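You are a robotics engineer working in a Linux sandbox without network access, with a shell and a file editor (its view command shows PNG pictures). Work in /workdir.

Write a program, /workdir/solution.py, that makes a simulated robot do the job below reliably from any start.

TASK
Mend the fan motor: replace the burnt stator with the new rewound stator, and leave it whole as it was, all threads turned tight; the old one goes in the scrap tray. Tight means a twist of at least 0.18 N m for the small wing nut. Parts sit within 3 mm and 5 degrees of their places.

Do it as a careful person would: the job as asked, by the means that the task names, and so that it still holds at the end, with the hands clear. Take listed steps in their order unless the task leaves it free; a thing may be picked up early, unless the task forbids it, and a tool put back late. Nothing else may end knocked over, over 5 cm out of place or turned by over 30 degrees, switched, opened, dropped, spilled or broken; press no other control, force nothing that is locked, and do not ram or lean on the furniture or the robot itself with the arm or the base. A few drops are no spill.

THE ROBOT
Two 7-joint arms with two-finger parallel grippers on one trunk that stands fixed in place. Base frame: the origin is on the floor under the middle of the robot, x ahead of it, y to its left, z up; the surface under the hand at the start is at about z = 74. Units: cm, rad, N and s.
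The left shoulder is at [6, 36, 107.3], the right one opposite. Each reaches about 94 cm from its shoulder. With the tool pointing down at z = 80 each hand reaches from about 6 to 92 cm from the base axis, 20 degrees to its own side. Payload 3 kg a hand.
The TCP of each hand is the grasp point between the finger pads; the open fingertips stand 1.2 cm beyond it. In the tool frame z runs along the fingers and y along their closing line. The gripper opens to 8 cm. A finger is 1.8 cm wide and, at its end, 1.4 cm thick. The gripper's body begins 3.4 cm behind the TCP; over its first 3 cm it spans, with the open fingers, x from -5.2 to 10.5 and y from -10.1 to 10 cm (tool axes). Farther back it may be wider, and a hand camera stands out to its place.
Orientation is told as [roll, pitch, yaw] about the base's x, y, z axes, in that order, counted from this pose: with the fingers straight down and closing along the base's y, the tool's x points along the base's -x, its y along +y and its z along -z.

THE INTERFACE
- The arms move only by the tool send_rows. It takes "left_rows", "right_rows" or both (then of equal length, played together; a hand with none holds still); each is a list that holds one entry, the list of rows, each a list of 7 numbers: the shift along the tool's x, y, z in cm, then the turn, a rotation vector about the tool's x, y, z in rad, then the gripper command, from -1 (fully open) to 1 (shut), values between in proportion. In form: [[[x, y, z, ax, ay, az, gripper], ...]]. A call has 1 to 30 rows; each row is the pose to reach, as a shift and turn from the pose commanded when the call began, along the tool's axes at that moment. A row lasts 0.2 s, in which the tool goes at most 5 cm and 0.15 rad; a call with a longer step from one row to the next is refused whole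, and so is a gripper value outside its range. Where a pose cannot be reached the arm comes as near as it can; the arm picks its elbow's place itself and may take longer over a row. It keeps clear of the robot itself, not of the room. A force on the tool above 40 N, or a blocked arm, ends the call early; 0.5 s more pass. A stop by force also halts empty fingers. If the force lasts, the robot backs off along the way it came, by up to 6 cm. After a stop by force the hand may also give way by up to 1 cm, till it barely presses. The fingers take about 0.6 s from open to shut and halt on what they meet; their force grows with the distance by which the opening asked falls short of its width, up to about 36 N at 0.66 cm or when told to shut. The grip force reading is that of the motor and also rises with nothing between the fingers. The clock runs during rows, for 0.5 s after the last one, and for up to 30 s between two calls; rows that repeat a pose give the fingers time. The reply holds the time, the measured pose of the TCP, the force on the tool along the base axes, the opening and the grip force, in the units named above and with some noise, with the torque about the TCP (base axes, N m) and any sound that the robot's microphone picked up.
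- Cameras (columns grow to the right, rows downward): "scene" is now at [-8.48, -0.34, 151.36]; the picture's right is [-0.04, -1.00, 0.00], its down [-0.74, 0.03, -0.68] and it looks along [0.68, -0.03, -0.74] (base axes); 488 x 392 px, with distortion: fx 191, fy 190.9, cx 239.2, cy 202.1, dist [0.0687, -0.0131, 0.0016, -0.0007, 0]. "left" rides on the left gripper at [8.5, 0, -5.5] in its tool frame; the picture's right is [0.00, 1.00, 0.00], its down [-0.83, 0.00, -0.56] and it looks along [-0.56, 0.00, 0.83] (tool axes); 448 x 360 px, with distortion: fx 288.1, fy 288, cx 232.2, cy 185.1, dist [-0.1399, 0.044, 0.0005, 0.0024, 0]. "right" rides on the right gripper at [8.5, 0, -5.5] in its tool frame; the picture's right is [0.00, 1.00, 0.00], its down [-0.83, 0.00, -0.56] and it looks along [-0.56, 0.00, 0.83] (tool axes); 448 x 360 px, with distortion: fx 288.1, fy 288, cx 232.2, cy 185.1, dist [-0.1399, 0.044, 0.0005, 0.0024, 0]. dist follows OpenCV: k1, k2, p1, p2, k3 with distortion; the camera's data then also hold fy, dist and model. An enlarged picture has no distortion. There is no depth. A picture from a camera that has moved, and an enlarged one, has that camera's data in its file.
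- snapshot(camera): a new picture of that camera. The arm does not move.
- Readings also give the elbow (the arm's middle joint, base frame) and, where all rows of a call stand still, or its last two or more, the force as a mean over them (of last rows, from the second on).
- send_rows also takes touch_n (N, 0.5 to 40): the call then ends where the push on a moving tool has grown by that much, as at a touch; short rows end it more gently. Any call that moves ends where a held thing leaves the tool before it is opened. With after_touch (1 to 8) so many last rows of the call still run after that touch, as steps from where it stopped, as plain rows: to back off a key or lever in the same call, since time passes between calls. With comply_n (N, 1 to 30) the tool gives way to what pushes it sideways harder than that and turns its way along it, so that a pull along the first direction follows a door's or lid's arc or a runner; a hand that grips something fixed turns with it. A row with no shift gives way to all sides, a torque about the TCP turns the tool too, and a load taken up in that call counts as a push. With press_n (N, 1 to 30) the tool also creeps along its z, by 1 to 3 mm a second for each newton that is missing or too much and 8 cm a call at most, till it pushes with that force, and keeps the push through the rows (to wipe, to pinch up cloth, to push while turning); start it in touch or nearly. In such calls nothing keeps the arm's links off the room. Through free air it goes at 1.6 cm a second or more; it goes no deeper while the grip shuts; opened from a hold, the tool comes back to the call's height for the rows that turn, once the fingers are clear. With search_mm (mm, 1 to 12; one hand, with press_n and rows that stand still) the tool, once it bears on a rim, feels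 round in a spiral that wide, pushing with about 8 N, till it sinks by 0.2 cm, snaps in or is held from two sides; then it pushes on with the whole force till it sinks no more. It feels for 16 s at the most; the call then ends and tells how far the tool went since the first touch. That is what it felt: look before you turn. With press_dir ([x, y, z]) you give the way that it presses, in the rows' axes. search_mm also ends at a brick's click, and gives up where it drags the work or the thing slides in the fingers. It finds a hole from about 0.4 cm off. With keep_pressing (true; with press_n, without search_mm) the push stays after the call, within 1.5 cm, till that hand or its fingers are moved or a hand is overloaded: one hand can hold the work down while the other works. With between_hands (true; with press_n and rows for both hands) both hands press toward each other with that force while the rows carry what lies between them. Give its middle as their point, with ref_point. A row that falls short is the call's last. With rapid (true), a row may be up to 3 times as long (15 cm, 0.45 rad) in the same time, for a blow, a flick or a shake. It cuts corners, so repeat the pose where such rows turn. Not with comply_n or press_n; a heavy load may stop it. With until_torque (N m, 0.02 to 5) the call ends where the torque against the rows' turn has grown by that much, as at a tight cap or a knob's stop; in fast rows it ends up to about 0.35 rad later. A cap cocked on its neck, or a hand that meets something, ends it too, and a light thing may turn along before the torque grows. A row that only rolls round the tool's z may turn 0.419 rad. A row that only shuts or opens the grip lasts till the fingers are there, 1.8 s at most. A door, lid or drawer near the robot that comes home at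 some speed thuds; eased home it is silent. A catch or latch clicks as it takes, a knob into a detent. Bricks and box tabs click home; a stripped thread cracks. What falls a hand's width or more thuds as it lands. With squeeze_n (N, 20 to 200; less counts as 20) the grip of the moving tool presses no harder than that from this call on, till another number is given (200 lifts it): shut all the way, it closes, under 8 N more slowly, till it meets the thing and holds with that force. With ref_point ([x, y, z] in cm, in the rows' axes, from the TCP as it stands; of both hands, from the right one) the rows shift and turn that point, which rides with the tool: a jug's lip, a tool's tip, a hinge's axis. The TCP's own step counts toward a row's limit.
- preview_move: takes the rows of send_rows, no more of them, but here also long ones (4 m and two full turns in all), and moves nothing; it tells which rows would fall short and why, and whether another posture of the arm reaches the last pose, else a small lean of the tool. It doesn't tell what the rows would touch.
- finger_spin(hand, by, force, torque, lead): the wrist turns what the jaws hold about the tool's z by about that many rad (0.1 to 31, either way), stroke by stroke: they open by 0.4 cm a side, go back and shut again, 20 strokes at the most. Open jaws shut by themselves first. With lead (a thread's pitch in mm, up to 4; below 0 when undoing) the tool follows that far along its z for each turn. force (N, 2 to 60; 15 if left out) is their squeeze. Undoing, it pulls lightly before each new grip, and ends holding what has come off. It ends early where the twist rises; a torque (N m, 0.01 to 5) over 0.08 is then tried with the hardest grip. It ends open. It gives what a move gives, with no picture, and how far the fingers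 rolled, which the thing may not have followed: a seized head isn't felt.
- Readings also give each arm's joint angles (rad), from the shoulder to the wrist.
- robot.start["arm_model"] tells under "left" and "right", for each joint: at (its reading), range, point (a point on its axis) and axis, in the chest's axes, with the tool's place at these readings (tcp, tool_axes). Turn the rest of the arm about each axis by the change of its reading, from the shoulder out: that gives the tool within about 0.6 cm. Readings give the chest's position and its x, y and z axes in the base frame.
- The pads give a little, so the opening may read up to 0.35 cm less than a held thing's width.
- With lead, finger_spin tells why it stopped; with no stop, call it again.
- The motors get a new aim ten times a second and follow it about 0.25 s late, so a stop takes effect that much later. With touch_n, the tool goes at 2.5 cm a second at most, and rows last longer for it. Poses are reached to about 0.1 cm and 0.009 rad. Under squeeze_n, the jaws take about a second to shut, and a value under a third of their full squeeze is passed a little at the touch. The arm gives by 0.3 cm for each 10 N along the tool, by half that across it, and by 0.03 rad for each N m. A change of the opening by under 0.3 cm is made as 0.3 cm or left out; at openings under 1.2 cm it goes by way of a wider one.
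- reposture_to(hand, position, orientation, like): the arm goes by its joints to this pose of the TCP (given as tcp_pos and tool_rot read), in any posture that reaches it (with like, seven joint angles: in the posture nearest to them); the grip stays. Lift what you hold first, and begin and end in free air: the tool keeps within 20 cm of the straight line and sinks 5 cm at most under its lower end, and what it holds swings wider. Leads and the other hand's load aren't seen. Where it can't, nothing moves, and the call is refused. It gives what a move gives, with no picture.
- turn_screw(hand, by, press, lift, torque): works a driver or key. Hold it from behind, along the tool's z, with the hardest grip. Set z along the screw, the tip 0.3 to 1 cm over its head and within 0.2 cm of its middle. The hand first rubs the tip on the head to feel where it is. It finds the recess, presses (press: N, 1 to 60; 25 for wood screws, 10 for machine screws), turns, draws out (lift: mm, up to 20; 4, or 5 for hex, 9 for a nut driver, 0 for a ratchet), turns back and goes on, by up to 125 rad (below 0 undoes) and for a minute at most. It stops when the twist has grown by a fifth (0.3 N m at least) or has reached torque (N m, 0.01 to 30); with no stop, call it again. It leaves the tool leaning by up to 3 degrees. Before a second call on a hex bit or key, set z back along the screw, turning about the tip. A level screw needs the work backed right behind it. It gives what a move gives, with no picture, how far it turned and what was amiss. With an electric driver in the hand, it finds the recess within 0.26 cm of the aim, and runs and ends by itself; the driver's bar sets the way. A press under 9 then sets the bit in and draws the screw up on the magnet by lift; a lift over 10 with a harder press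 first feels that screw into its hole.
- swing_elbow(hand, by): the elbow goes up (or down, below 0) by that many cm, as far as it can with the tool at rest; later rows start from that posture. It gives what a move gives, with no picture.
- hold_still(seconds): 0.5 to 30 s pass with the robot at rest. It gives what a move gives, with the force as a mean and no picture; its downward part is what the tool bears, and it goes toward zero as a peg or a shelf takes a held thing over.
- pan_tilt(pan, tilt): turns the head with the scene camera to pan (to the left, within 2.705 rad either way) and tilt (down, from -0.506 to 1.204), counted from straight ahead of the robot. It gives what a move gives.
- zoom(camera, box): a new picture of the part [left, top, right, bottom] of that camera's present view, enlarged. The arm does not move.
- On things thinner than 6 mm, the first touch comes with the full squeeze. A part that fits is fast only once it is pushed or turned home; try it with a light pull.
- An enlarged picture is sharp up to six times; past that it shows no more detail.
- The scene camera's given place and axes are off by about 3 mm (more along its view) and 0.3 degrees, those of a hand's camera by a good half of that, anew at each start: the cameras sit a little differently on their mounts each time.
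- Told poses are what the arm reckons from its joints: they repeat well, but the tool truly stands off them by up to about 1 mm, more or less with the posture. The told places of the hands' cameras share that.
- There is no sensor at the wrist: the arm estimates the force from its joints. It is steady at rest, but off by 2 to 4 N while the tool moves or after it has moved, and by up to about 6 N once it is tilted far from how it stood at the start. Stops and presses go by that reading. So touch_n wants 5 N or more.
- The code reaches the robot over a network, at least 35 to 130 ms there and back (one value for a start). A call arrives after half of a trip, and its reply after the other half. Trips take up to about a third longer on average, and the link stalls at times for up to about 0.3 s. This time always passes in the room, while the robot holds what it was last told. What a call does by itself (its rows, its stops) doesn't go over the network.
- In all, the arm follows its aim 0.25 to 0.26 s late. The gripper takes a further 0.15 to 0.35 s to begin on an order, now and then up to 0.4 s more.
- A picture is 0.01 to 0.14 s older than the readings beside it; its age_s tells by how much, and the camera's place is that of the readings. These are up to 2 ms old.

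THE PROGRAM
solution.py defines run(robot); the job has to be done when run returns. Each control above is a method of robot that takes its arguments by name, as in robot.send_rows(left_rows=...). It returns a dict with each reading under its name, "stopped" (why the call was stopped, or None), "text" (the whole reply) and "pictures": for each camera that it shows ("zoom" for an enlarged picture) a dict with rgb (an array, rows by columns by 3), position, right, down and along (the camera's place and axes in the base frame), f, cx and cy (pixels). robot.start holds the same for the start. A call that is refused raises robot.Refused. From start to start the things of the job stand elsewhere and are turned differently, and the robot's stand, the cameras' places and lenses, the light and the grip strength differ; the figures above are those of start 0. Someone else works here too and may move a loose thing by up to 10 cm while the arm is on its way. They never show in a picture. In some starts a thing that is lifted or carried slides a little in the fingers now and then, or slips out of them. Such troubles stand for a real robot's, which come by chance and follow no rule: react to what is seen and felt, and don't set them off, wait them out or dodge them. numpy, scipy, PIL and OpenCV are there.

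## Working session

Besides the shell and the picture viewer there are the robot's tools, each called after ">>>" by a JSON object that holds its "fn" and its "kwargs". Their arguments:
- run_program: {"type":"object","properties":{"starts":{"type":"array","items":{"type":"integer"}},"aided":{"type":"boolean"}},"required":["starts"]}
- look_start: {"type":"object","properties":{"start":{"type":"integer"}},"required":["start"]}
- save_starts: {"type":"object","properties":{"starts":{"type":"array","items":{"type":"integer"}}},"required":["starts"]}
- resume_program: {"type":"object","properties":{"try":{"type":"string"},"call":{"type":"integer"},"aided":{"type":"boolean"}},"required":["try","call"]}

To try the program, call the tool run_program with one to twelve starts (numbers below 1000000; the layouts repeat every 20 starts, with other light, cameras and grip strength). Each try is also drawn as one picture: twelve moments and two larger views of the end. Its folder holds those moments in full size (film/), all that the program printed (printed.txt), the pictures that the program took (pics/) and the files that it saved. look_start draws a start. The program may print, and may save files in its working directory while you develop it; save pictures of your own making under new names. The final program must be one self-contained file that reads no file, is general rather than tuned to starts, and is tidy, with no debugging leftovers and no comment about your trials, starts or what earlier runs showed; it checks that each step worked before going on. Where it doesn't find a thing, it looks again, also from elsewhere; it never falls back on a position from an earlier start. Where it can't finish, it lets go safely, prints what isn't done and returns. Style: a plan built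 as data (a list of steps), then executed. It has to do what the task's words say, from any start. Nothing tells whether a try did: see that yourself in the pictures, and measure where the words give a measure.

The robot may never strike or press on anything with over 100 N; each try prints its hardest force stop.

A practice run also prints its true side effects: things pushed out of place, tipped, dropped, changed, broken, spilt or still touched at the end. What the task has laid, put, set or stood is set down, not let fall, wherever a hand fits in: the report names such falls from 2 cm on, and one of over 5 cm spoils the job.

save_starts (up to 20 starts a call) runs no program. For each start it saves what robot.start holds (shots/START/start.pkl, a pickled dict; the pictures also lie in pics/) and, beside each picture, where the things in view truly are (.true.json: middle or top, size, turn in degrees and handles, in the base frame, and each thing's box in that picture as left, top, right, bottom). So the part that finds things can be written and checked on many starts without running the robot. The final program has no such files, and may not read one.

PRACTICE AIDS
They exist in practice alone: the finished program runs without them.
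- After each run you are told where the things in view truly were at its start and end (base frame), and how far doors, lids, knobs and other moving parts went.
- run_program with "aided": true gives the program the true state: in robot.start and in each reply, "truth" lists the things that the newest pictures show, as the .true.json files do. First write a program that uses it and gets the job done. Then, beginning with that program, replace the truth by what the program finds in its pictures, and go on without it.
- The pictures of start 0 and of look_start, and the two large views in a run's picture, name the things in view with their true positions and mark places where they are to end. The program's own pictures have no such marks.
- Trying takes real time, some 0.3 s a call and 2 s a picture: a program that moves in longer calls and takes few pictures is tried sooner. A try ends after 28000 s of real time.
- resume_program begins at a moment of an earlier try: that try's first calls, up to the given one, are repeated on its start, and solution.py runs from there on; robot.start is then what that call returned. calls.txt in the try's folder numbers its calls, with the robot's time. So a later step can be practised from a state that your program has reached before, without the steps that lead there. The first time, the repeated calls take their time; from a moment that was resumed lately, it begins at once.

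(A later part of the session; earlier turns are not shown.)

>>> {"fn": "run_program", "kwargs": {"starts": [136,137,138,139,140,141,142,143,144,145,146,147]}}

```text
start 136: the program ran to its end; ended at 424 s after 311 calls; force stops 3, the hardest at 56 N; side effects: none; picture: runs/062_start136/film.png
truly, at the start (base frame, cm): rewound stator middle [57.5, 21.5, 79.8], turned 178.0 degrees; top cover middle [44.4, 5.0, 81.7], turned -90.0 degrees; clip-on capacitor middle [42.6, 3.5, 86.8], turned -120.0 degrees; small wing nut middle [51.5, 5.0, 83.4], turned -90.0 degrees; small wing nut middle [39.5, 11.9, 83.4], turned -90.0 degrees; small wing nut middle [39.5, -1.9, 83.4], turned -90.0 degrees; burnt stator middle [43.5, 5.0, 82.8], turned -90.0 degrees; scrap top [48.5, -27.0, 74.4], turned -90.0 degrees; stator rest block middle [48.5, 35.0, 75.3], turned -90.0 degrees; motor housing middle [43.5, 5.0, 80.0], turned -90.0 degrees; scrap tray middle [48.5, -27.0, 75.5], turned -90.0 degrees; motor leaflet middle [75.6, 11.6, 87.3], turned -86.0 degrees
truly, at the end (base frame, cm): rewound stator middle [57.5, 21.5, 79.8], turned 178.0 degrees; thrust ring middle [36.8, -44.1, 79.7], turned -136.0 degrees; top cover middle [37.3, -44.8, 78.5], turned -138.0 degrees; clip-on capacitor middle [35.2, 21.4, 76.6], turned -91.0 degrees; small wing nut middle [37.9, 39.8, 74.9], turned 53.0 degrees; small wing nut middle [40.8, 48.4, 74.9], turned 173.0 degrees; small wing nut middle [35.1, -13.4, 74.9], turned 107.0 degrees; burnt stator middle [36.7, -44.1, 79.8], turned -124.0 degrees; scrap top [48.5, -27.0, 74.4], turned -90.0 degrees; stator rest block middle [48.5, 35.0, 75.3], turned -90.0 degrees; scrap tray middle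 [48.5, -27.0, 75.5], turned -90.0 degrees; motor housing middle [43.5, 5.0, 80.0], turned -90.0 degrees
done: prepare
done: discover leaflet
done: survey motor
done: survey bench
done: note turn capacitor
done: take off capacitor
done: slacken second nut
done: slacken first nut
done: slacken third nut
done: unscrew third nut
done: unscrew first nut
done: unscrew second nut
take off cover: the cover slipped in the fingers
take off cover: the cover slipped in the fingers
take off cover: the cover slipped in the fingers
take off cover: the right arm fell short by 1.3 cm and 1 degrees
take off cover: the right arm fell short by 1.3 cm and 1 degrees
take off cover: the cover met something on its way down
take off cover: the right arm fell short by 2.1 cm and 1 degrees
take off cover: the right arm stopped: stopped in row 2 (right hand): the force on the tool passed its limit at 51 N (the readings are from
take off cover: the right arm stopped: stopped in row 2 (right hand): the force on the tool passed its limit at 50 N (the readings are from
free hands: the right arm stopped: stopped in row 3 (right hand): the force on the tool passed its limit at 56 N (the readings are from
Not done: take off cover; take off thrust ring; pull off bearing; scrap burnt stator; fit rewound stator; push on bearing; fit thrust ring; move clear first nut; move clear second nut; move clear third nut; move clear capacitor; fit cover; screw on second nut; screw on first nut; screw on third nut; tighten third nut; tighten first nut; tighten second nut; tighten second nut; tighten first nut; tighten third nut; fit capacitor; clear hands

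start 137: the program ran to its end; ended at 1258 s after 974 calls; force stops 0; side effects: none; picture: runs/062_start137/film.png
truly, at the start (base frame, cm): rewound stator middle [44.5, 16.0, 79.8], turned 26.0 degrees; top cover middle [54.4, -5.0, 81.7], turned -90.0 degrees; clip-on capacitor middle [52.6, -6.5, 86.8], turned -120.0 degrees; small wing nut middle [61.5, -5.0, 83.4], turned -90.0 degrees; small wing nut middle [49.5, 1.9, 83.4], turned -90.0 degrees; small wing nut middle [49.5, -11.9, 83.4], turned -90.0 degrees; burnt stator middle [53.5, -5.0, 82.8], turned -90.0 degrees; scrap top [58.5, -37.0, 74.4], turned -90.0 degrees; stator rest block middle [58.5, 25.0, 75.3], turned -90.0 degrees; scrap tray middle [58.5, -37.0, 75.5], turned -90.0 degrees; motor housing middle [53.5, -5.0, 80.0], turned -90.0 degrees; motor leaflet middle [83.4, -6.5, 87.3], turned -93.0 degrees
truly, at the end (base frame, cm): rewound stator middle [53.4, -5.3, 82.8], turned 26.0 degrees; top cover middle [54.3, -5.3, 81.7], turned -93.0 degrees; clip-on capacitor middle [52.5, -6.8, 86.8], turned -123.0 degrees; small wing nut middle [61.4, -5.7, 83.4], turned -5.0 degrees; small wing nut middle [49.8, 1.8, 83.4], turned 115.0 degrees; small wing nut middle [49.0, -12.0, 83.4], turned 47.0 degrees; burnt stator middle [58.5, -37.0, 80.2], turned 178.0 degrees; scrap top [58.5, -37.0, 74.4], turned -90.0 degrees; scrap tray middle [58.5, -37.0, 75.5], turned -90.0 degrees; stator rest block middle [58.5, 25.0, 75.3], turned -90.0 degrees
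done: prepare
done: discover leaflet
done: survey motor
done: survey bench
done: note turn capacitor
done: take off capacitor
done: slacken second nut
done: slacken first nut
done: slacken third nut
done: unscrew third nut
done: unscrew first nut
done: unscrew second nut
done: take off cover
done: take off thrust ring
done: pull off bearing
done: scrap burnt stator
done: fit rewound stator
done: push on bearing
done: fit thrust ring
done: move clear first nut
done: move clear second nut
done: move clear third nut
done: move clear capacitor
done: fit cover
done: screw on second nut
done: screw on first nut
done: screw on third nut
done: tighten third nut
done: tighten first nut
done: tighten second nut
done: tighten second nut
done: tighten first nut
done: tighten third nut
done: fit capacitor
done: clear hands

start 138: the program ran to its end; ended at 1208 s after 930 calls; force stops 0; side effects: none; picture: runs/062_start138/film.png
truly, at the start (base frame, cm): rewound stator middle [64.9, 7.2, 79.8], turned 164.0 degrees; top cover middle [54.4, -10.0, 81.7], turned -90.0 degrees; clip-on capacitor middle [52.6, -11.5, 86.8], turned -120.0 degrees; small wing nut middle [61.5, -10.0, 83.4], turned -90.0 degrees; small wing nut middle [49.5, -3.1, 83.4], turned -90.0 degrees; small wing nut middle [49.5, -16.9, 83.4], turned -90.0 degrees; burnt stator middle [53.5, -10.0, 82.8], turned -90.0 degrees; scrap top [58.5, -42.0, 74.4], turned -90.0 degrees; motor housing middle [53.5, -10.0, 80.0], turned -90.0 degrees; scrap tray middle [58.5, -42.0, 75.5], turned -90.0 degrees; stator rest block middle [58.5, 20.0, 75.3], turned -90.0 degrees
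truly, at the end (base frame, cm): rewound stator middle [53.6, -10.0, 82.8], turned 164.0 degrees; top cover middle [54.5, -10.0, 81.7], turned -91.0 degrees; clip-on capacitor middle [52.7, -11.5, 86.8], turned -121.0 degrees; small wing nut middle [61.5, -10.1, 83.4], turned 8.0 degrees; small wing nut middle [49.7, -2.9, 83.4], turned 114.0 degrees; small wing nut middle [49.4, -16.8, 83.4], turned 60.0 degrees; burnt stator middle [58.6, -42.0, 80.2], turned -172.0 degrees; scrap top [58.5, -42.0, 74.4], turned -90.0 degrees; scrap tray middle [58.5, -42.0, 75.5], turned -90.0 degrees; stator rest block middle [58.5, 20.0, 75.3], turned -90.0 degrees; motor housing middle [53.5, -10.0, 80.0], turned -91.0 degrees
done: prepare
done: discover leaflet
done: survey motor
done: survey bench
done: note turn capacitor
done: take off capacitor
done: slacken second nut
done: slacken first nut
done: slacken third nut
done: unscrew third nut
done: unscrew first nut
done: unscrew second nut
done: take off cover
done: take off thrust ring
done: pull off bearing
done: scrap burnt stator
done: fit rewound stator
done: push on bearing
done: fit thrust ring
done: move clear first nut
done: move clear second nut
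done: move clear third nut
done: move clear capacitor
done: fit cover
done: screw on second nut
done: screw on first nut
done: screw on third nut
done: tighten third nut
done: tighten first nut
done: tighten second nut
done: tighten second nut
done: tighten first nut
done: tighten third nut
done: fit capacitor
done: clear hands

start 139: the program ran to its end; ended at 1256 s after 942 calls; force stops 0; side effects: none; picture: runs/062_start139/film.png
truly, at the start (base frame, cm): rewound stator middle [44.2, 16.5, 79.8], turned 175.0 degrees; top cover middle [44.4, 0.0, 81.7], turned -90.0 degrees; clip-on capacitor middle [42.6, -1.5, 86.8], turned -120.0 degrees; small wing nut middle [51.5, 0.0, 83.4], turned -90.0 degrees; small wing nut middle [39.5, 6.9, 83.4], turned -90.0 degrees; small wing nut middle [39.5, -6.9, 83.4], turned -90.0 degrees; burnt stator middle [43.5, 0.0, 82.8], turned -90.0 degrees; scrap top [48.5, -32.0, 74.4], turned -90.0 degrees; scrap tray middle [48.5, -32.0, 75.5], turned -90.0 degrees; stator rest block middle [48.5, 30.0, 75.3], turned -90.0 degrees; motor housing middle [43.5, 0.0, 80.0], turned -90.0 degrees; motor leaflet middle [74.4, 6.6, 87.3], turned -94.0 degrees
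truly, at the end (base frame, cm): rewound stator middle [43.6, 0.1, 82.8], turned -178.0 degrees; top cover middle [44.5, 0.1, 81.7], turned -91.0 degrees; clip-on capacitor middle [42.7, -1.4, 86.8], turned -121.0 degrees; small wing nut middle [51.5, -0.1, 83.4], turned -5.0 degrees; small wing nut middle [39.7, 7.1, 83.4], turned 120.0 degrees; small wing nut middle [39.4, -6.8, 83.4], turned 52.0 degrees; burnt stator middle [48.6, -32.1, 80.2], turned 10.0 degrees; scrap top [48.5, -32.0, 74.4], turned -90.0 degrees; scrap tray middle [48.5, -32.0, 75.5], turned -90.0 degrees; stator rest block middle [48.5, 30.0, 75.3], turned -90.0 degrees
done: prepare
done: discover leaflet
done: survey motor
done: survey bench
done: note turn capacitor
done: take off capacitor
done: slacken second nut
done: slacken first nut
done: slacken third nut
done: unscrew third nut
done: unscrew first nut
done: unscrew second nut
done: take off cover
done: take off thrust ring
done: pull off bearing
done: scrap burnt stator
done: fit rewound stator
done: push on bearing
done: fit thrust ring
done: move clear first nut
done: move clear second nut
done: move clear third nut
done: move clear capacitor
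done: fit cover
done: screw on second nut
done: screw on first nut
done: screw on third nut
done: tighten third nut
done: tighten first nut
done: tighten second nut
done: tighten second nut
done: tighten first nut
done: tighten third nut
done: fit capacitor
done: clear hands

start 140: the program ran to its end; ended at 1403 s after 984 calls; force stops 0; side effects: none; picture: runs/062_start140/film.png
truly, at the start (base frame, cm): rewound stator middle [66.0, 24.3, 81.7], turned -101.0 degrees; top cover middle [49.4, -5.0, 81.7], turned -90.0 degrees; clip-on capacitor middle [47.6, -6.5, 86.8], turned -120.0 degrees; small wing nut middle [56.5, -5.0, 83.4], turned -90.0 degrees; small wing nut middle [44.5, 1.9, 83.4], turned -90.0 degrees; small wing nut middle [44.5, -11.9, 83.4], turned -90.0 degrees; burnt stator middle [48.5, -5.0, 82.8], turned -90.0 degrees; scrap top [53.5, -37.0, 74.4], turned -90.0 degrees; stator rest block middle [66.0, 24.3, 75.3], turned -101.0 degrees; motor housing middle [48.5, -5.0, 80.0], turned -90.0 degrees; scrap tray middle [53.5, -37.0, 75.5], turned -90.0 degrees; motor leaflet middle [75.1, -11.3, 87.3], turned -85.0 degrees
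truly, at the end (base frame, cm): rewound stator middle [48.4, -4.9, 82.8], turned -104.0 degrees; top cover middle [49.3, -4.9, 81.7], turned -90.0 degrees; clip-on capacitor middle [47.6, -6.4, 86.8], turned -119.0 degrees; small wing nut middle [56.4, -5.0, 83.4], turned 12.0 degrees; small wing nut middle [44.5, 2.1, 83.4], turned 119.0 degrees; small wing nut middle [44.4, -11.8, 83.4], turned 51.0 degrees; burnt stator middle [53.5, -37.2, 80.2], turned -175.0 degrees; scrap top [53.5, -37.0, 74.4], turned -90.0 degrees; scrap tray middle [53.5, -37.0, 75.5], turned -90.0 degrees; stator rest block middle [66.0, 24.3, 75.3], turned -101.0 degrees; white spirit bottle middle [65.0, 75.0, 100.1], turned -90.0 degrees; motor housing middle [48.4, -4.9, 80.0], turned -91.0 degrees
done: prepare
done: discover leaflet
done: survey motor
done: survey bench
done: note turn capacitor
done: take off capacitor
done: slacken second nut
done: slacken first nut
done: slacken third nut
done: unscrew third nut
done: unscrew first nut
done: unscrew second nut
done: take off cover
done: take off thrust ring
done: pull off bearing
done: scrap burnt stator
done: fit rewound stator
done: push on bearing
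done: fit thrust ring
done: move clear first nut
done: move clear second nut
done: move clear third nut
done: move clear capacitor
done: fit cover
done: screw on second nut
done: screw on first nut
done: screw on third nut
done: tighten third nut
done: tighten first nut
done: tighten second nut
done: tighten second nut
done: tighten first nut
done: tighten third nut
fit capacitor: the capacitor slipped in the fingers
fit capacitor: the capacitor is not seen in the fingers
fit capacitor: the capacitor slipped in the fingers
done: fit capacitor
done: clear hands

start 141: the program ran to its end; ended at 1370 s after 1031 calls; force stops 1, the hardest at 40 N; side effects: none; picture: runs/062_start141/film.png
truly, at the start (base frame, cm): rewound stator middle [40.8, 31.5, 79.8], turned -179.0 degrees; top cover middle [49.4, 10.0, 81.7], turned -90.0 degrees; clip-on capacitor middle [47.6, 8.5, 86.8], turned -120.0 degrees; small wing nut middle [56.5, 10.0, 83.4], turned -90.0 degrees; small wing nut middle [44.5, 16.9, 83.4], turned -90.0 degrees; burnt stator middle [48.5, 10.0, 82.8], turned -90.0 degrees; scrap top [53.5, -22.0, 74.4], turned -90.0 degrees; motor leaflet middle [79.1, 0.7, 87.3], turned -99.0 degrees; stator rest block middle [53.5, 40.0, 75.3], turned -90.0 degrees; motor housing middle [48.5, 10.0, 80.0], turned -90.0 degrees; scrap tray middle [53.5, -22.0, 75.5], turned -90.0 degrees
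truly, at the end (base frame, cm): rewound stator middle [48.6, 9.8, 82.8], turned -179.0 degrees; top cover middle [49.5, 9.8, 81.7], turned -91.0 degrees; clip-on capacitor middle [47.7, 8.3, 86.8], turned -121.0 degrees; small wing nut middle [56.6, 9.6, 83.4], turned -11.0 degrees; small wing nut middle [44.8, 16.8, 83.4], turned 117.0 degrees; small wing nut middle [44.5, 3.0, 83.4], turned 64.0 degrees; burnt stator middle [53.5, -22.3, 80.2], turned 5.0 degrees; scrap top [53.5, -22.0, 74.4], turned -90.0 degrees; stator rest block middle [53.5, 40.0, 75.3], turned -90.0 degrees; scrap tray middle [53.5, -22.0, 75.5], turned -90.0 degrees; motor housing middle [48.6, 9.8, 80.0], turned -91.0 degrees
done: prepare
done: discover leaflet
done: survey motor
done: survey bench
done: note turn capacitor
done: take off capacitor
done: slacken second nut
done: slacken first nut
done: slacken third nut
done: unscrew third nut
done: unscrew first nut
done: unscrew second nut
done: take off cover
done: take off thrust ring
done: pull off bearing
done: scrap burnt stator
done: fit rewound stator
done: push on bearing
done: fit thrust ring
done: move clear first nut
done: move clear second nut
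done: move clear third nut
done: move clear capacitor
done: fit cover
done: screw on second nut
done: screw on first nut
done: screw on third nut
done: tighten third nut
done: tighten first nut
tighten second nut: the left arm stopped: stopped in row 2 (left hand): the force on the tool passed its limit at 40 N (the readings are from 
done: tighten second nut
done: tighten second nut
done: tighten first nut
done: tighten third nut
done: fit capacitor
done: clear hands

start 142: the program ran to its end; ended at 1856 s after 1253 calls; force stops 1, the hardest at 41 N; side effects: none; picture: runs/062_start142/film.png
truly, at the start (base frame, cm): rewound stator middle [46.8, 30.9, 81.7], turned -105.0 degrees; top cover middle [54.5, 5.0, 81.7], turned -90.0 degrees; clip-on capacitor middle [52.6, 3.5, 86.8], turned -120.0 degrees; small wing nut middle [61.5, 5.0, 83.4], turned -90.0 degrees; small wing nut middle [49.5, -1.9, 83.4], turned -90.0 degrees; burnt stator middle [53.5, 5.0, 82.8], turned -90.0 degrees; scrap top [58.5, -27.0, 74.4], turned -90.0 degrees; stator rest block middle [46.8, 30.9, 75.3], turned -105.0 degrees; scrap tray middle [58.5, -27.0, 75.5], turned -90.0 degrees; motor housing middle [53.5, 5.0, 80.0], turned -90.0 degrees; motor leaflet middle [82.8, 8.6, 87.3], turned -95.0 degrees
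truly, at the end (base frame, cm): rewound stator middle [53.4, 4.7, 82.8], turned -107.0 degrees; top cover middle [54.3, 4.6, 81.7], turned -93.0 degrees; clip-on capacitor middle [46.0, -17.0, 75.3], turned -52.0 degrees; burnt stator middle [58.5, -26.9, 80.2], turned -5.0 degrees; scrap top [58.5, -27.0, 74.4], turned -90.0 degrees; stator rest block middle [46.8, 30.9, 75.3], turned -105.0 degrees; scrap tray middle [58.5, -27.0, 75.5], turned -90.0 degrees
done: prepare
done: discover leaflet
done: survey motor
done: survey bench
done: note turn capacitor
done: take off capacitor
done: slacken second nut
done: slacken first nut
done: slacken third nut
done: unscrew third nut
done: unscrew first nut
done: unscrew second nut
done: take off cover
done: take off thrust ring
done: pull off bearing
done: scrap burnt stator
done: fit rewound stator
done: push on bearing
done: fit thrust ring
done: move clear first nut
done: move clear second nut
done: move clear third nut
done: move clear capacitor
done: fit cover
done: screw on second nut
screw on first nut: the left arm fell short by 1.5 cm and 1 degrees
done: screw on first nut
done: screw on third nut
done: tighten third nut
done: tighten first nut
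done: tighten second nut
done: tighten second nut
done: tighten first nut
done: tighten third nut
fit capacitor: the left arm stopped: stopped in row 1 (left hand): the force on the tool passed its limit at 41 N (the readings are from 
fit capacitor: the capacitor met something on its way down
fit capacitor: the capacitor met something on its way down
fit capacitor: the capacitor met something on its way down
fit capacitor: the capacitor met something on its way down
fit capacitor: the capacitor met something on its way down
fit capacitor: the capacitor slipped in the fingers
fit capacitor: no hand has room to move the capacitor
fit capacitor: the capacitor slipped in the fingers
Not done: fit capacitor; clear hands

start 143: the program ran to its end; ended at 1185 s after 891 calls; force stops 0; side effects: none; picture: runs/062_start143/film.png
truly, at the start (base frame, cm): rewound stator middle [61.0, 21.8, 81.7], turned -83.0 degrees; top cover middle [59.4, -5.0, 81.7], turned -90.0 degrees; clip-on capacitor middle [57.6, -6.5, 86.8], turned -120.0 degrees; small wing nut middle [66.5, -5.0, 83.4], turned -90.0 degrees; small wing nut middle [54.5, 1.9, 83.4], turned -90.0 degrees; small wing nut middle [54.5, -11.9, 83.4], turned -90.0 degrees; burnt stator middle [58.5, -5.0, 82.8], turned -90.0 degrees; scrap top [63.5, -37.0, 74.4], turned -90.0 degrees; stator rest block middle [61.0, 21.8, 75.3], turned -83.0 degrees; scrap tray middle [63.5, -37.0, 75.5], turned -90.0 degrees; motor housing middle [58.5, -5.0, 80.0], turned -90.0 degrees
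truly, at the end (base frame, cm): rewound stator middle [58.3, -4.7, 82.8], turned -92.0 degrees; top cover middle [59.2, -4.7, 81.7], turned -92.0 degrees; clip-on capacitor middle [57.4, -6.2, 86.8], turned -122.0 degrees; small wing nut middle [66.3, -5.0, 83.4], turned 2.0 degrees; small wing nut middle [54.5, 2.4, 83.4], turned 112.0 degrees; small wing nut middle [54.0, -11.5, 83.4], turned 60.0 degrees; burnt stator middle [63.6, -37.1, 80.2], turned 125.0 degrees; scrap top [63.5, -37.0, 74.4], turned -90.0 degrees; scrap tray middle [63.5, -37.0, 75.5], turned -90.0 degrees; stator rest block middle [60.9, 21.8, 75.3], turned -83.0 degrees
done: prepare
done: discover leaflet
done: survey motor
done: survey bench
done: note turn capacitor
done: take off capacitor
done: slacken second nut
done: slacken first nut
done: slacken third nut
done: unscrew third nut
done: unscrew first nut
done: unscrew second nut
done: take off cover
done: take off thrust ring
done: pull off bearing
done: scrap burnt stator
done: fit rewound stator
done: push on bearing
done: fit thrust ring
done: move clear first nut
done: move clear second nut
done: move clear third nut
done: move clear capacitor
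done: fit cover
done: screw on second nut
done: screw on first nut
done: screw on third nut
done: tighten third nut
done: tighten first nut
done: tighten second nut
done: tighten second nut
done: tighten first nut
done: tighten third nut
done: fit capacitor
done: clear hands

start 144: the program ran to its end; ended at 1270 s after 929 calls; force stops 0; side effects: none; picture: runs/062_start144/film.png
truly, at the start (base frame, cm): rewound stator middle [78.7, 34.1, 81.7], turned -83.0 degrees; top cover middle [64.5, 5.0, 81.7], turned -90.0 degrees; clip-on capacitor middle [62.6, 3.5, 86.8], turned -120.0 degrees; small wing nut middle [71.5, 5.0, 83.4], turned -90.0 degrees; small wing nut middle [59.5, 11.9, 83.4], turned -90.0 degrees; small wing nut middle [59.5, -1.9, 83.4], turned -90.0 degrees; burnt stator middle [63.5, 5.0, 82.8], turned -90.0 degrees; scrap top [68.5, -27.0, 74.4], turned -90.0 degrees; motor housing middle [63.5, 5.0, 80.0], turned -90.0 degrees; stator rest block middle [78.7, 34.1, 75.3], turned -83.0 degrees; scrap tray middle [68.5, -27.0, 75.5], turned -90.0 degrees
truly, at the end (base frame, cm): rewound stator middle [63.5, 4.9, 82.8], turned -90.0 degrees; top cover middle [64.5, 4.9, 81.7], turned -92.0 degrees; clip-on capacitor middle [62.7, 3.4, 86.8], turned -121.0 degrees; small wing nut middle [71.5, 4.6, 83.4], turned -4.0 degrees; small wing nut middle [59.8, 11.9, 83.4], turned 117.0 degrees; small wing nut middle [59.3, -1.9, 83.4], turned 54.0 degrees; burnt stator middle [68.6, -27.1, 80.2], turned 37.0 degrees; scrap top [68.5, -27.0, 74.4], turned -90.0 degrees; scrap tray middle [68.5, -27.0, 75.5], turned -90.0 degrees
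done: prepare
done: discover leaflet
done: survey motor
done: survey bench
done: note turn capacitor
done: take off capacitor
done: slacken second nut
done: slacken first nut
done: slacken third nut
done: unscrew third nut
done: unscrew first nut
done: unscrew second nut
done: take off cover
done: take off thrust ring
done: pull off bearing
done: scrap burnt stator
done: fit rewound stator
done: push on bearing
done: fit thrust ring
done: move clear first nut
done: move clear second nut
done: move clear third nut
done: move clear capacitor
done: fit cover
done: screw on second nut
done: screw on first nut
done: screw on third nut
done: tighten third nut
done: tighten first nut
done: tighten second nut
done: tighten second nut
done: tighten first nut
done: tighten third nut
done: fit capacitor
done: clear hands

start 145: the program ran to its end; ended at 1202 s after 930 calls; force stops 0; side effects: none; picture: runs/062_start145/film.png
truly, at the start (base frame, cm): rewound stator middle [65.4, 18.7, 81.7], turned -115.0 degrees; top cover middle [59.4, -5.0, 81.7], turned -90.0 degrees; clip-on capacitor middle [57.6, -6.5, 86.8], turned -120.0 degrees; small wing nut middle [66.5, -5.0, 83.4], turned -90.0 degrees; small wing nut middle [54.5, 1.9, 83.4], turned -90.0 degrees; small wing nut middle [54.5, -11.9, 83.4], turned -90.0 degrees; burnt stator middle [58.5, -5.0, 82.8], turned -90.0 degrees; scrap top [63.5, -37.0, 74.4], turned -90.0 degrees; scrap tray middle [63.5, -37.0, 75.5], turned -90.0 degrees; stator rest block middle [65.4, 18.7, 75.3], turned -115.0 degrees; motor housing middle [58.5, -5.0, 80.0], turned -90.0 degrees; motor leaflet middle [89.0, -1.2, 87.3], turned -102.0 degrees
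truly, at the end (base frame, cm): rewound stator middle [58.2, -4.9, 82.8], turned -123.0 degrees; top cover middle [59.1, -5.0, 81.7], turned -92.0 degrees; clip-on capacitor middle [57.4, -6.4, 86.8], turned -120.0 degrees; small wing nut middle [66.2, -5.2, 83.4], turned -4.0 degrees; small wing nut middle [54.5, 2.2, 83.4], turned 122.0 degrees; small wing nut middle [53.9, -11.7, 83.4], turned 57.0 degrees; burnt stator middle [63.6, -37.0, 80.2], turned 84.0 degrees; scrap top [63.5, -37.0, 74.4], turned -90.0 degrees; scrap tray middle [63.5, -37.0, 75.5], turned -90.0 degrees; stator rest block middle [65.4, 18.7, 75.3], turned -115.0 degrees
done: prepare
done: discover leaflet
done: survey motor
done: survey bench
done: note turn capacitor
done: take off capacitor
done: slacken second nut
done: slacken first nut
done: slacken third nut
done: unscrew third nut
done: unscrew first nut
done: unscrew second nut
done: take off cover
done: take off thrust ring
done: pull off bearing
done: scrap burnt stator
done: fit rewound stator
done: push on bearing
done: fit thrust ring
done: move clear first nut
done: move clear second nut
done: move clear third nut
done: move clear capacitor
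done: fit cover
done: screw on second nut
done: screw on first nut
done: screw on third nut
done: tighten third nut
done: tighten first nut
done: tighten second nut
done: tighten second nut
done: tighten first nut
done: tighten third nut
done: fit capacitor
done: clear hands

start 146: the program ran to its end; ended at 1227 s after 900 calls; force stops 0; side effects: none; picture: runs/062_start146/film.png
truly, at the start (base frame, cm): rewound stator middle [45.7, 20.1, 79.8], turned 13.0 degrees; top cover middle [54.4, 0.0, 81.7], turned -90.0 degrees; clip-on capacitor middle [52.6, -1.5, 86.8], turned -120.0 degrees; small wing nut middle [61.5, 0.0, 83.4], turned -90.0 degrees; small wing nut middle [49.5, 6.9, 83.4], turned -90.0 degrees; small wing nut middle [49.5, -6.9, 83.4], turned -90.0 degrees; burnt stator middle [53.5, 0.0, 82.8], turned -90.0 degrees; scrap top [58.5, -32.0, 74.4], turned -90.0 degrees; scrap tray middle [58.5, -32.0, 75.5], turned -90.0 degrees; stator rest block middle [58.5, 30.0, 75.3], turned -90.0 degrees; motor housing middle [53.5, 0.0, 80.0], turned -90.0 degrees; motor leaflet middle [79.9, 1.8, 87.3], turned -86.0 degrees
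truly, at the end (base frame, cm): rewound stator middle [53.3, -0.3, 82.8], turned 14.0 degrees; top cover middle [54.3, -0.3, 81.7], turned -92.0 degrees; clip-on capacitor middle [52.4, -1.8, 86.8], turned -121.0 degrees; small wing nut middle [61.3, -0.6, 83.4], turned 0.0 degrees; small wing nut middle [49.7, 6.8, 83.4], turned 110.0 degrees; small wing nut middle [49.0, -7.0, 83.4], turned 61.0 degrees; burnt stator middle [58.5, -32.1, 80.2], turned 22.0 degrees; scrap top [58.5, -32.0, 74.4], turned -90.0 degrees; scrap tray middle [58.5, -32.0, 75.5], turned -90.0 degrees; stator rest block middle [58.5, 30.0, 75.3], turned -90.0 degrees
done: prepare
done: discover leaflet
done: survey motor
done: survey bench
done: note turn capacitor
done: take off capacitor
done: slacken second nut
done: slacken first nut
done: slacken third nut
done: unscrew third nut
done: unscrew first nut
done: unscrew second nut
done: take off cover
done: take off thrust ring
done: pull off bearing
done: scrap burnt stator
done: fit rewound stator
done: push on bearing
fit thrust ring: the thrust ring was not seen under the hand
done: fit thrust ring
done: move clear first nut
done: move clear second nut
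done: move clear third nut
done: move clear capacitor
done: fit cover
done: screw on second nut
done: screw on first nut
done: screw on third nut
done: tighten third nut
done: tighten first nut
done: tighten second nut
done: tighten second nut
done: tighten first nut
done: tighten third nut
done: fit capacitor
done: clear hands

start 147: the program ran to its end; ended at 1288 s after 908 calls; force stops 0; side effects: none; picture: runs/062_start147/film.png
truly, at the start (base frame, cm): rewound stator middle [57.3, 24.8, 81.7], turned -98.0 degrees; top cover middle [64.5, 5.0, 81.7], turned -90.0 degrees; clip-on capacitor middle [62.6, 3.5, 86.8], turned -120.0 degrees; small wing nut middle [71.5, 5.0, 83.4], turned -90.0 degrees; small wing nut middle [59.5, 11.9, 83.4], turned -90.0 degrees; small wing nut middle [59.5, -1.9, 83.4], turned -90.0 degrees; burnt stator middle [63.5, 5.0, 82.8], turned -90.0 degrees; scrap top [68.5, -27.0, 74.4], turned -90.0 degrees; scrap tray middle [68.5, -27.0, 75.5], turned -90.0 degrees; stator rest block middle [57.3, 24.8, 75.3], turned -98.0 degrees; motor housing middle [63.5, 5.0, 80.0], turned -90.0 degrees
truly, at the end (base frame, cm): rewound stator middle [63.5, 4.9, 82.8], turned -107.0 degrees; top cover middle [64.5, 4.9, 81.7], turned -92.0 degrees; clip-on capacitor middle [62.6, 3.5, 86.7], turned -122.0 degrees; small wing nut middle [71.6, 4.7, 83.4], turned 0.0 degrees; small wing nut middle [59.8, 12.0, 83.4], turned 123.0 degrees; small wing nut middle [59.3, -1.9, 83.4], turned 52.0 degrees; burnt stator middle [68.5, -27.2, 80.2], turned 3.0 degrees; scrap top [68.5, -27.0, 74.4], turned -90.0 degrees; stator rest block middle [57.3, 24.8, 75.3], turned -98.0 degrees; scrap tray middle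 [68.5, -27.0, 75.5], turned -90.0 degrees
done: prepare
done: discover leaflet
done: survey motor
done: survey bench
done: note turn capacitor
done: take off capacitor
done: slacken second nut
done: slacken first nut
done: slacken third nut
done: unscrew third nut
done: unscrew first nut
done: unscrew second nut
done: take off cover
done: take off thrust ring
done: pull off bearing
done: scrap burnt stator
done: fit rewound stator
done: push on bearing
done: fit thrust ring
done: move clear first nut
done: move clear second nut
done: move clear third nut
done: move clear capacitor
done: fit cover
done: screw on second nut
done: screw on first nut
done: screw on third nut
done: tighten third nut
done: tighten first nut
done: tighten second nut
done: tighten second nut
done: tighten first nut
done: tighten third nut
done: fit capacitor
done: clear hands
```

View /workdir/runs/062_start136/film.png

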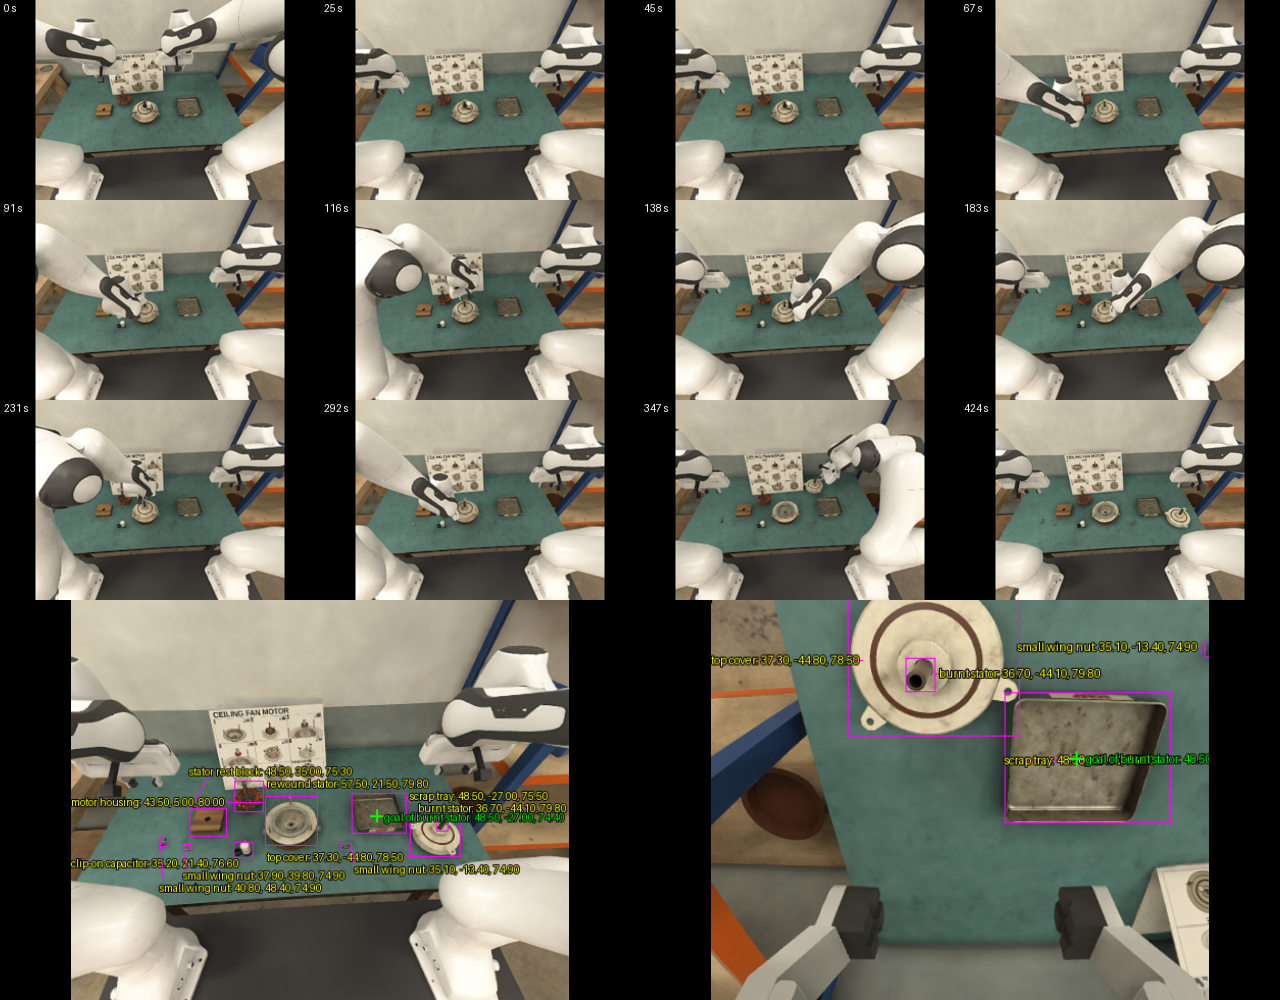

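```bash
cd /workdir; ls runs/062_start136 runs/062_start136/pics | head -20; ls runs/062_start136/pics | tail -30; sed -n 225,312p runs/062_start136/calls.txt | cut -c1-260
```

```text
runs/062_start136:
calls.txt
film
film.png
pics
printed.txt
solution.py

runs/062_start136/pics:
000_left.json
000_left.png
000_right.json
000_right.png
000_scene.json
000_scene.png
001_zoom.json
001_zoom.png
003_zoom.json
003_zoom.png
008_zoom.json
236_zoom.json
236_zoom.png
247_zoom.json
247_zoom.png
248_zoom.json
248_zoom.png
255_zoom.json
255_zoom.png
261_zoom.json
261_zoom.png
266_zoom.json
266_zoom.png
270_zoom.json
270_zoom.png
290_zoom.json
290_zoom.png
291_zoom.json
291_zoom.png
294_zoom.json
294_zoom.png
297_zoom.json
297_zoom.png
306_zoom.json
306_zoom.png
311_zoom.json
311_zoom.png
317_zoom.json
317_zoom.png
324_zoom.json
324_zoom.png
225 310.3 s send_rows
226 310.3 s zoom
227 311.4 s send_rows
228 314.1 s send_rows
229 315.2 s send_rows
230 316.4 s send_rows
231 316.5 s zoom
232 320.1 s send_rows
233 320.2 s preview_move
234 325.6 s send_rows
235 325.7 s zoom
236 329.1 s send_rows
237 330.7 s send_rows
238 331.5 s send_rows
239 333.2 s send_rows
240 334.4 s send_rows
241 335.7 s send_rows
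242 336.9 s send_rows
243 338.1 s send_rows
244 338.9 s send_rows
245 339.1 s preview_move
246 340.1 s send_rows
247 344.9 s send_rows
248 346.1 s send_rows
249 347.1 s send_rows
250 347.2 s preview_move
251 348.0 s send_rows
252 350.8 s send_rows
253 350.9 s zoom
254 351.3 s zoom
255 359.9 s preview_move
256 362.1 s send_rows
257 362.2 s zoom
258 366.0 s send_rows
259 366.1 s zoom
260 367.8 s send_rows
261 368.6 s send_rows
262 369.4 s send_rows
263 370.2 s send_rows
264 371.0 s send_rows
265 372.7 s send_rows
266 373.9 s send_rows
267 374.9 s send_rows
268 375.0 s zoom
269 375.4 s preview_move
270 376.2 s send_rows
271 377.6 s send_rows
272 378.6 s send_rows
273 378.7 s zoom
274 380.0 s send_rows
275 381.2 s send_rows
276 382.4 s send_rows
277 382.5 s preview_move
278 383.5 s send_rows
279 383.6 s zoom
280 384.9 s send_rows
281 386.1 s send_rows
282 387.3 s send_rows
283 387.5 s preview_move
284 388.5 s send_rows
285 388.6 s zoom
286 389.9 s send_rows
287 391.2 s send_rows
288 393.0 s send_rows
289 394.9 s send_rows
290 396.1 s send_rows
291 397.1 s send_rows
292 397.3 s preview_move
293 399.5 s send_rows
294 400.7 s send_rows
295 401.9 s send_rows
296 402.1 s preview_move
297 403.2 s send_rows
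298 404.4 s send_rows
299 405.4 s send_rows
300 405.5 s preview_move
301 409.9 s send_rows
302 411.1 s send_rows
303 412.3 s send_rows
304 413.3 s send_rows
305 413.5 s preview_move
306 414.8 s send_rows
307 415.8 s send_rows
308 416.8 s send_rows
309 417.8 s send_rows
310 418.6 s send_rows
311 424.2 s send_rows
```

```bash
cd /workdir; ls runs/062_start136/pics | grep png | tail -22 | tr '\n' ' '; sed -n 215,232p runs/062_start136/calls.txt; python - <<'EOF'
from PIL import Image, ImageDraw
import glob
fs=sorted(glob.glob('/workdir/runs/062_start136/pics/*_zoom.png'))[-16:]
W=Image.new('RGB',(4*400,4*322))
for i,f in enumerate(fs):
    im=Image.open(f).resize((400,322)); ImageDraw.Draw(im).text((5,5),f[-12:],fill=(255,255,0)); W.paste(im,(i%4*400,i//4*322))
W.save('/tmp/m136.png')
EOF
```

```text
202_zoom.png 212_zoom.png 213_zoom.png 221_zoom.png 227_zoom.png 232_zoom.png 235_zoom.png 236_zoom.png 247_zoom.png 248_zoom.png 255_zoom.png 261_zoom.png 266_zoom.png 270_zoom.png 290_zoom.png 291_zoom.png 294_zoom.png 297_zoom.png 306_zoom.png 311_zoom.png 317_zoom.png 324_zoom.png 215 297.7 s send_rows
216 299.3 s send_rows
217 300.1 s send_rows
218 301.8 s send_rows
219 303.0 s send_rows
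220 303.8 s send_rows
221 303.8 s zoom
222 304.3 s preview_move
223 305.1 s send_rows
224 309.5 s send_rows
225 310.3 s send_rows
226 310.3 s zoom
227 311.4 s send_rows
228 314.1 s send_rows
229 315.2 s send_rows
230 316.4 s send_rows
231 316.5 s zoom
232 320.1 s send_rows
```

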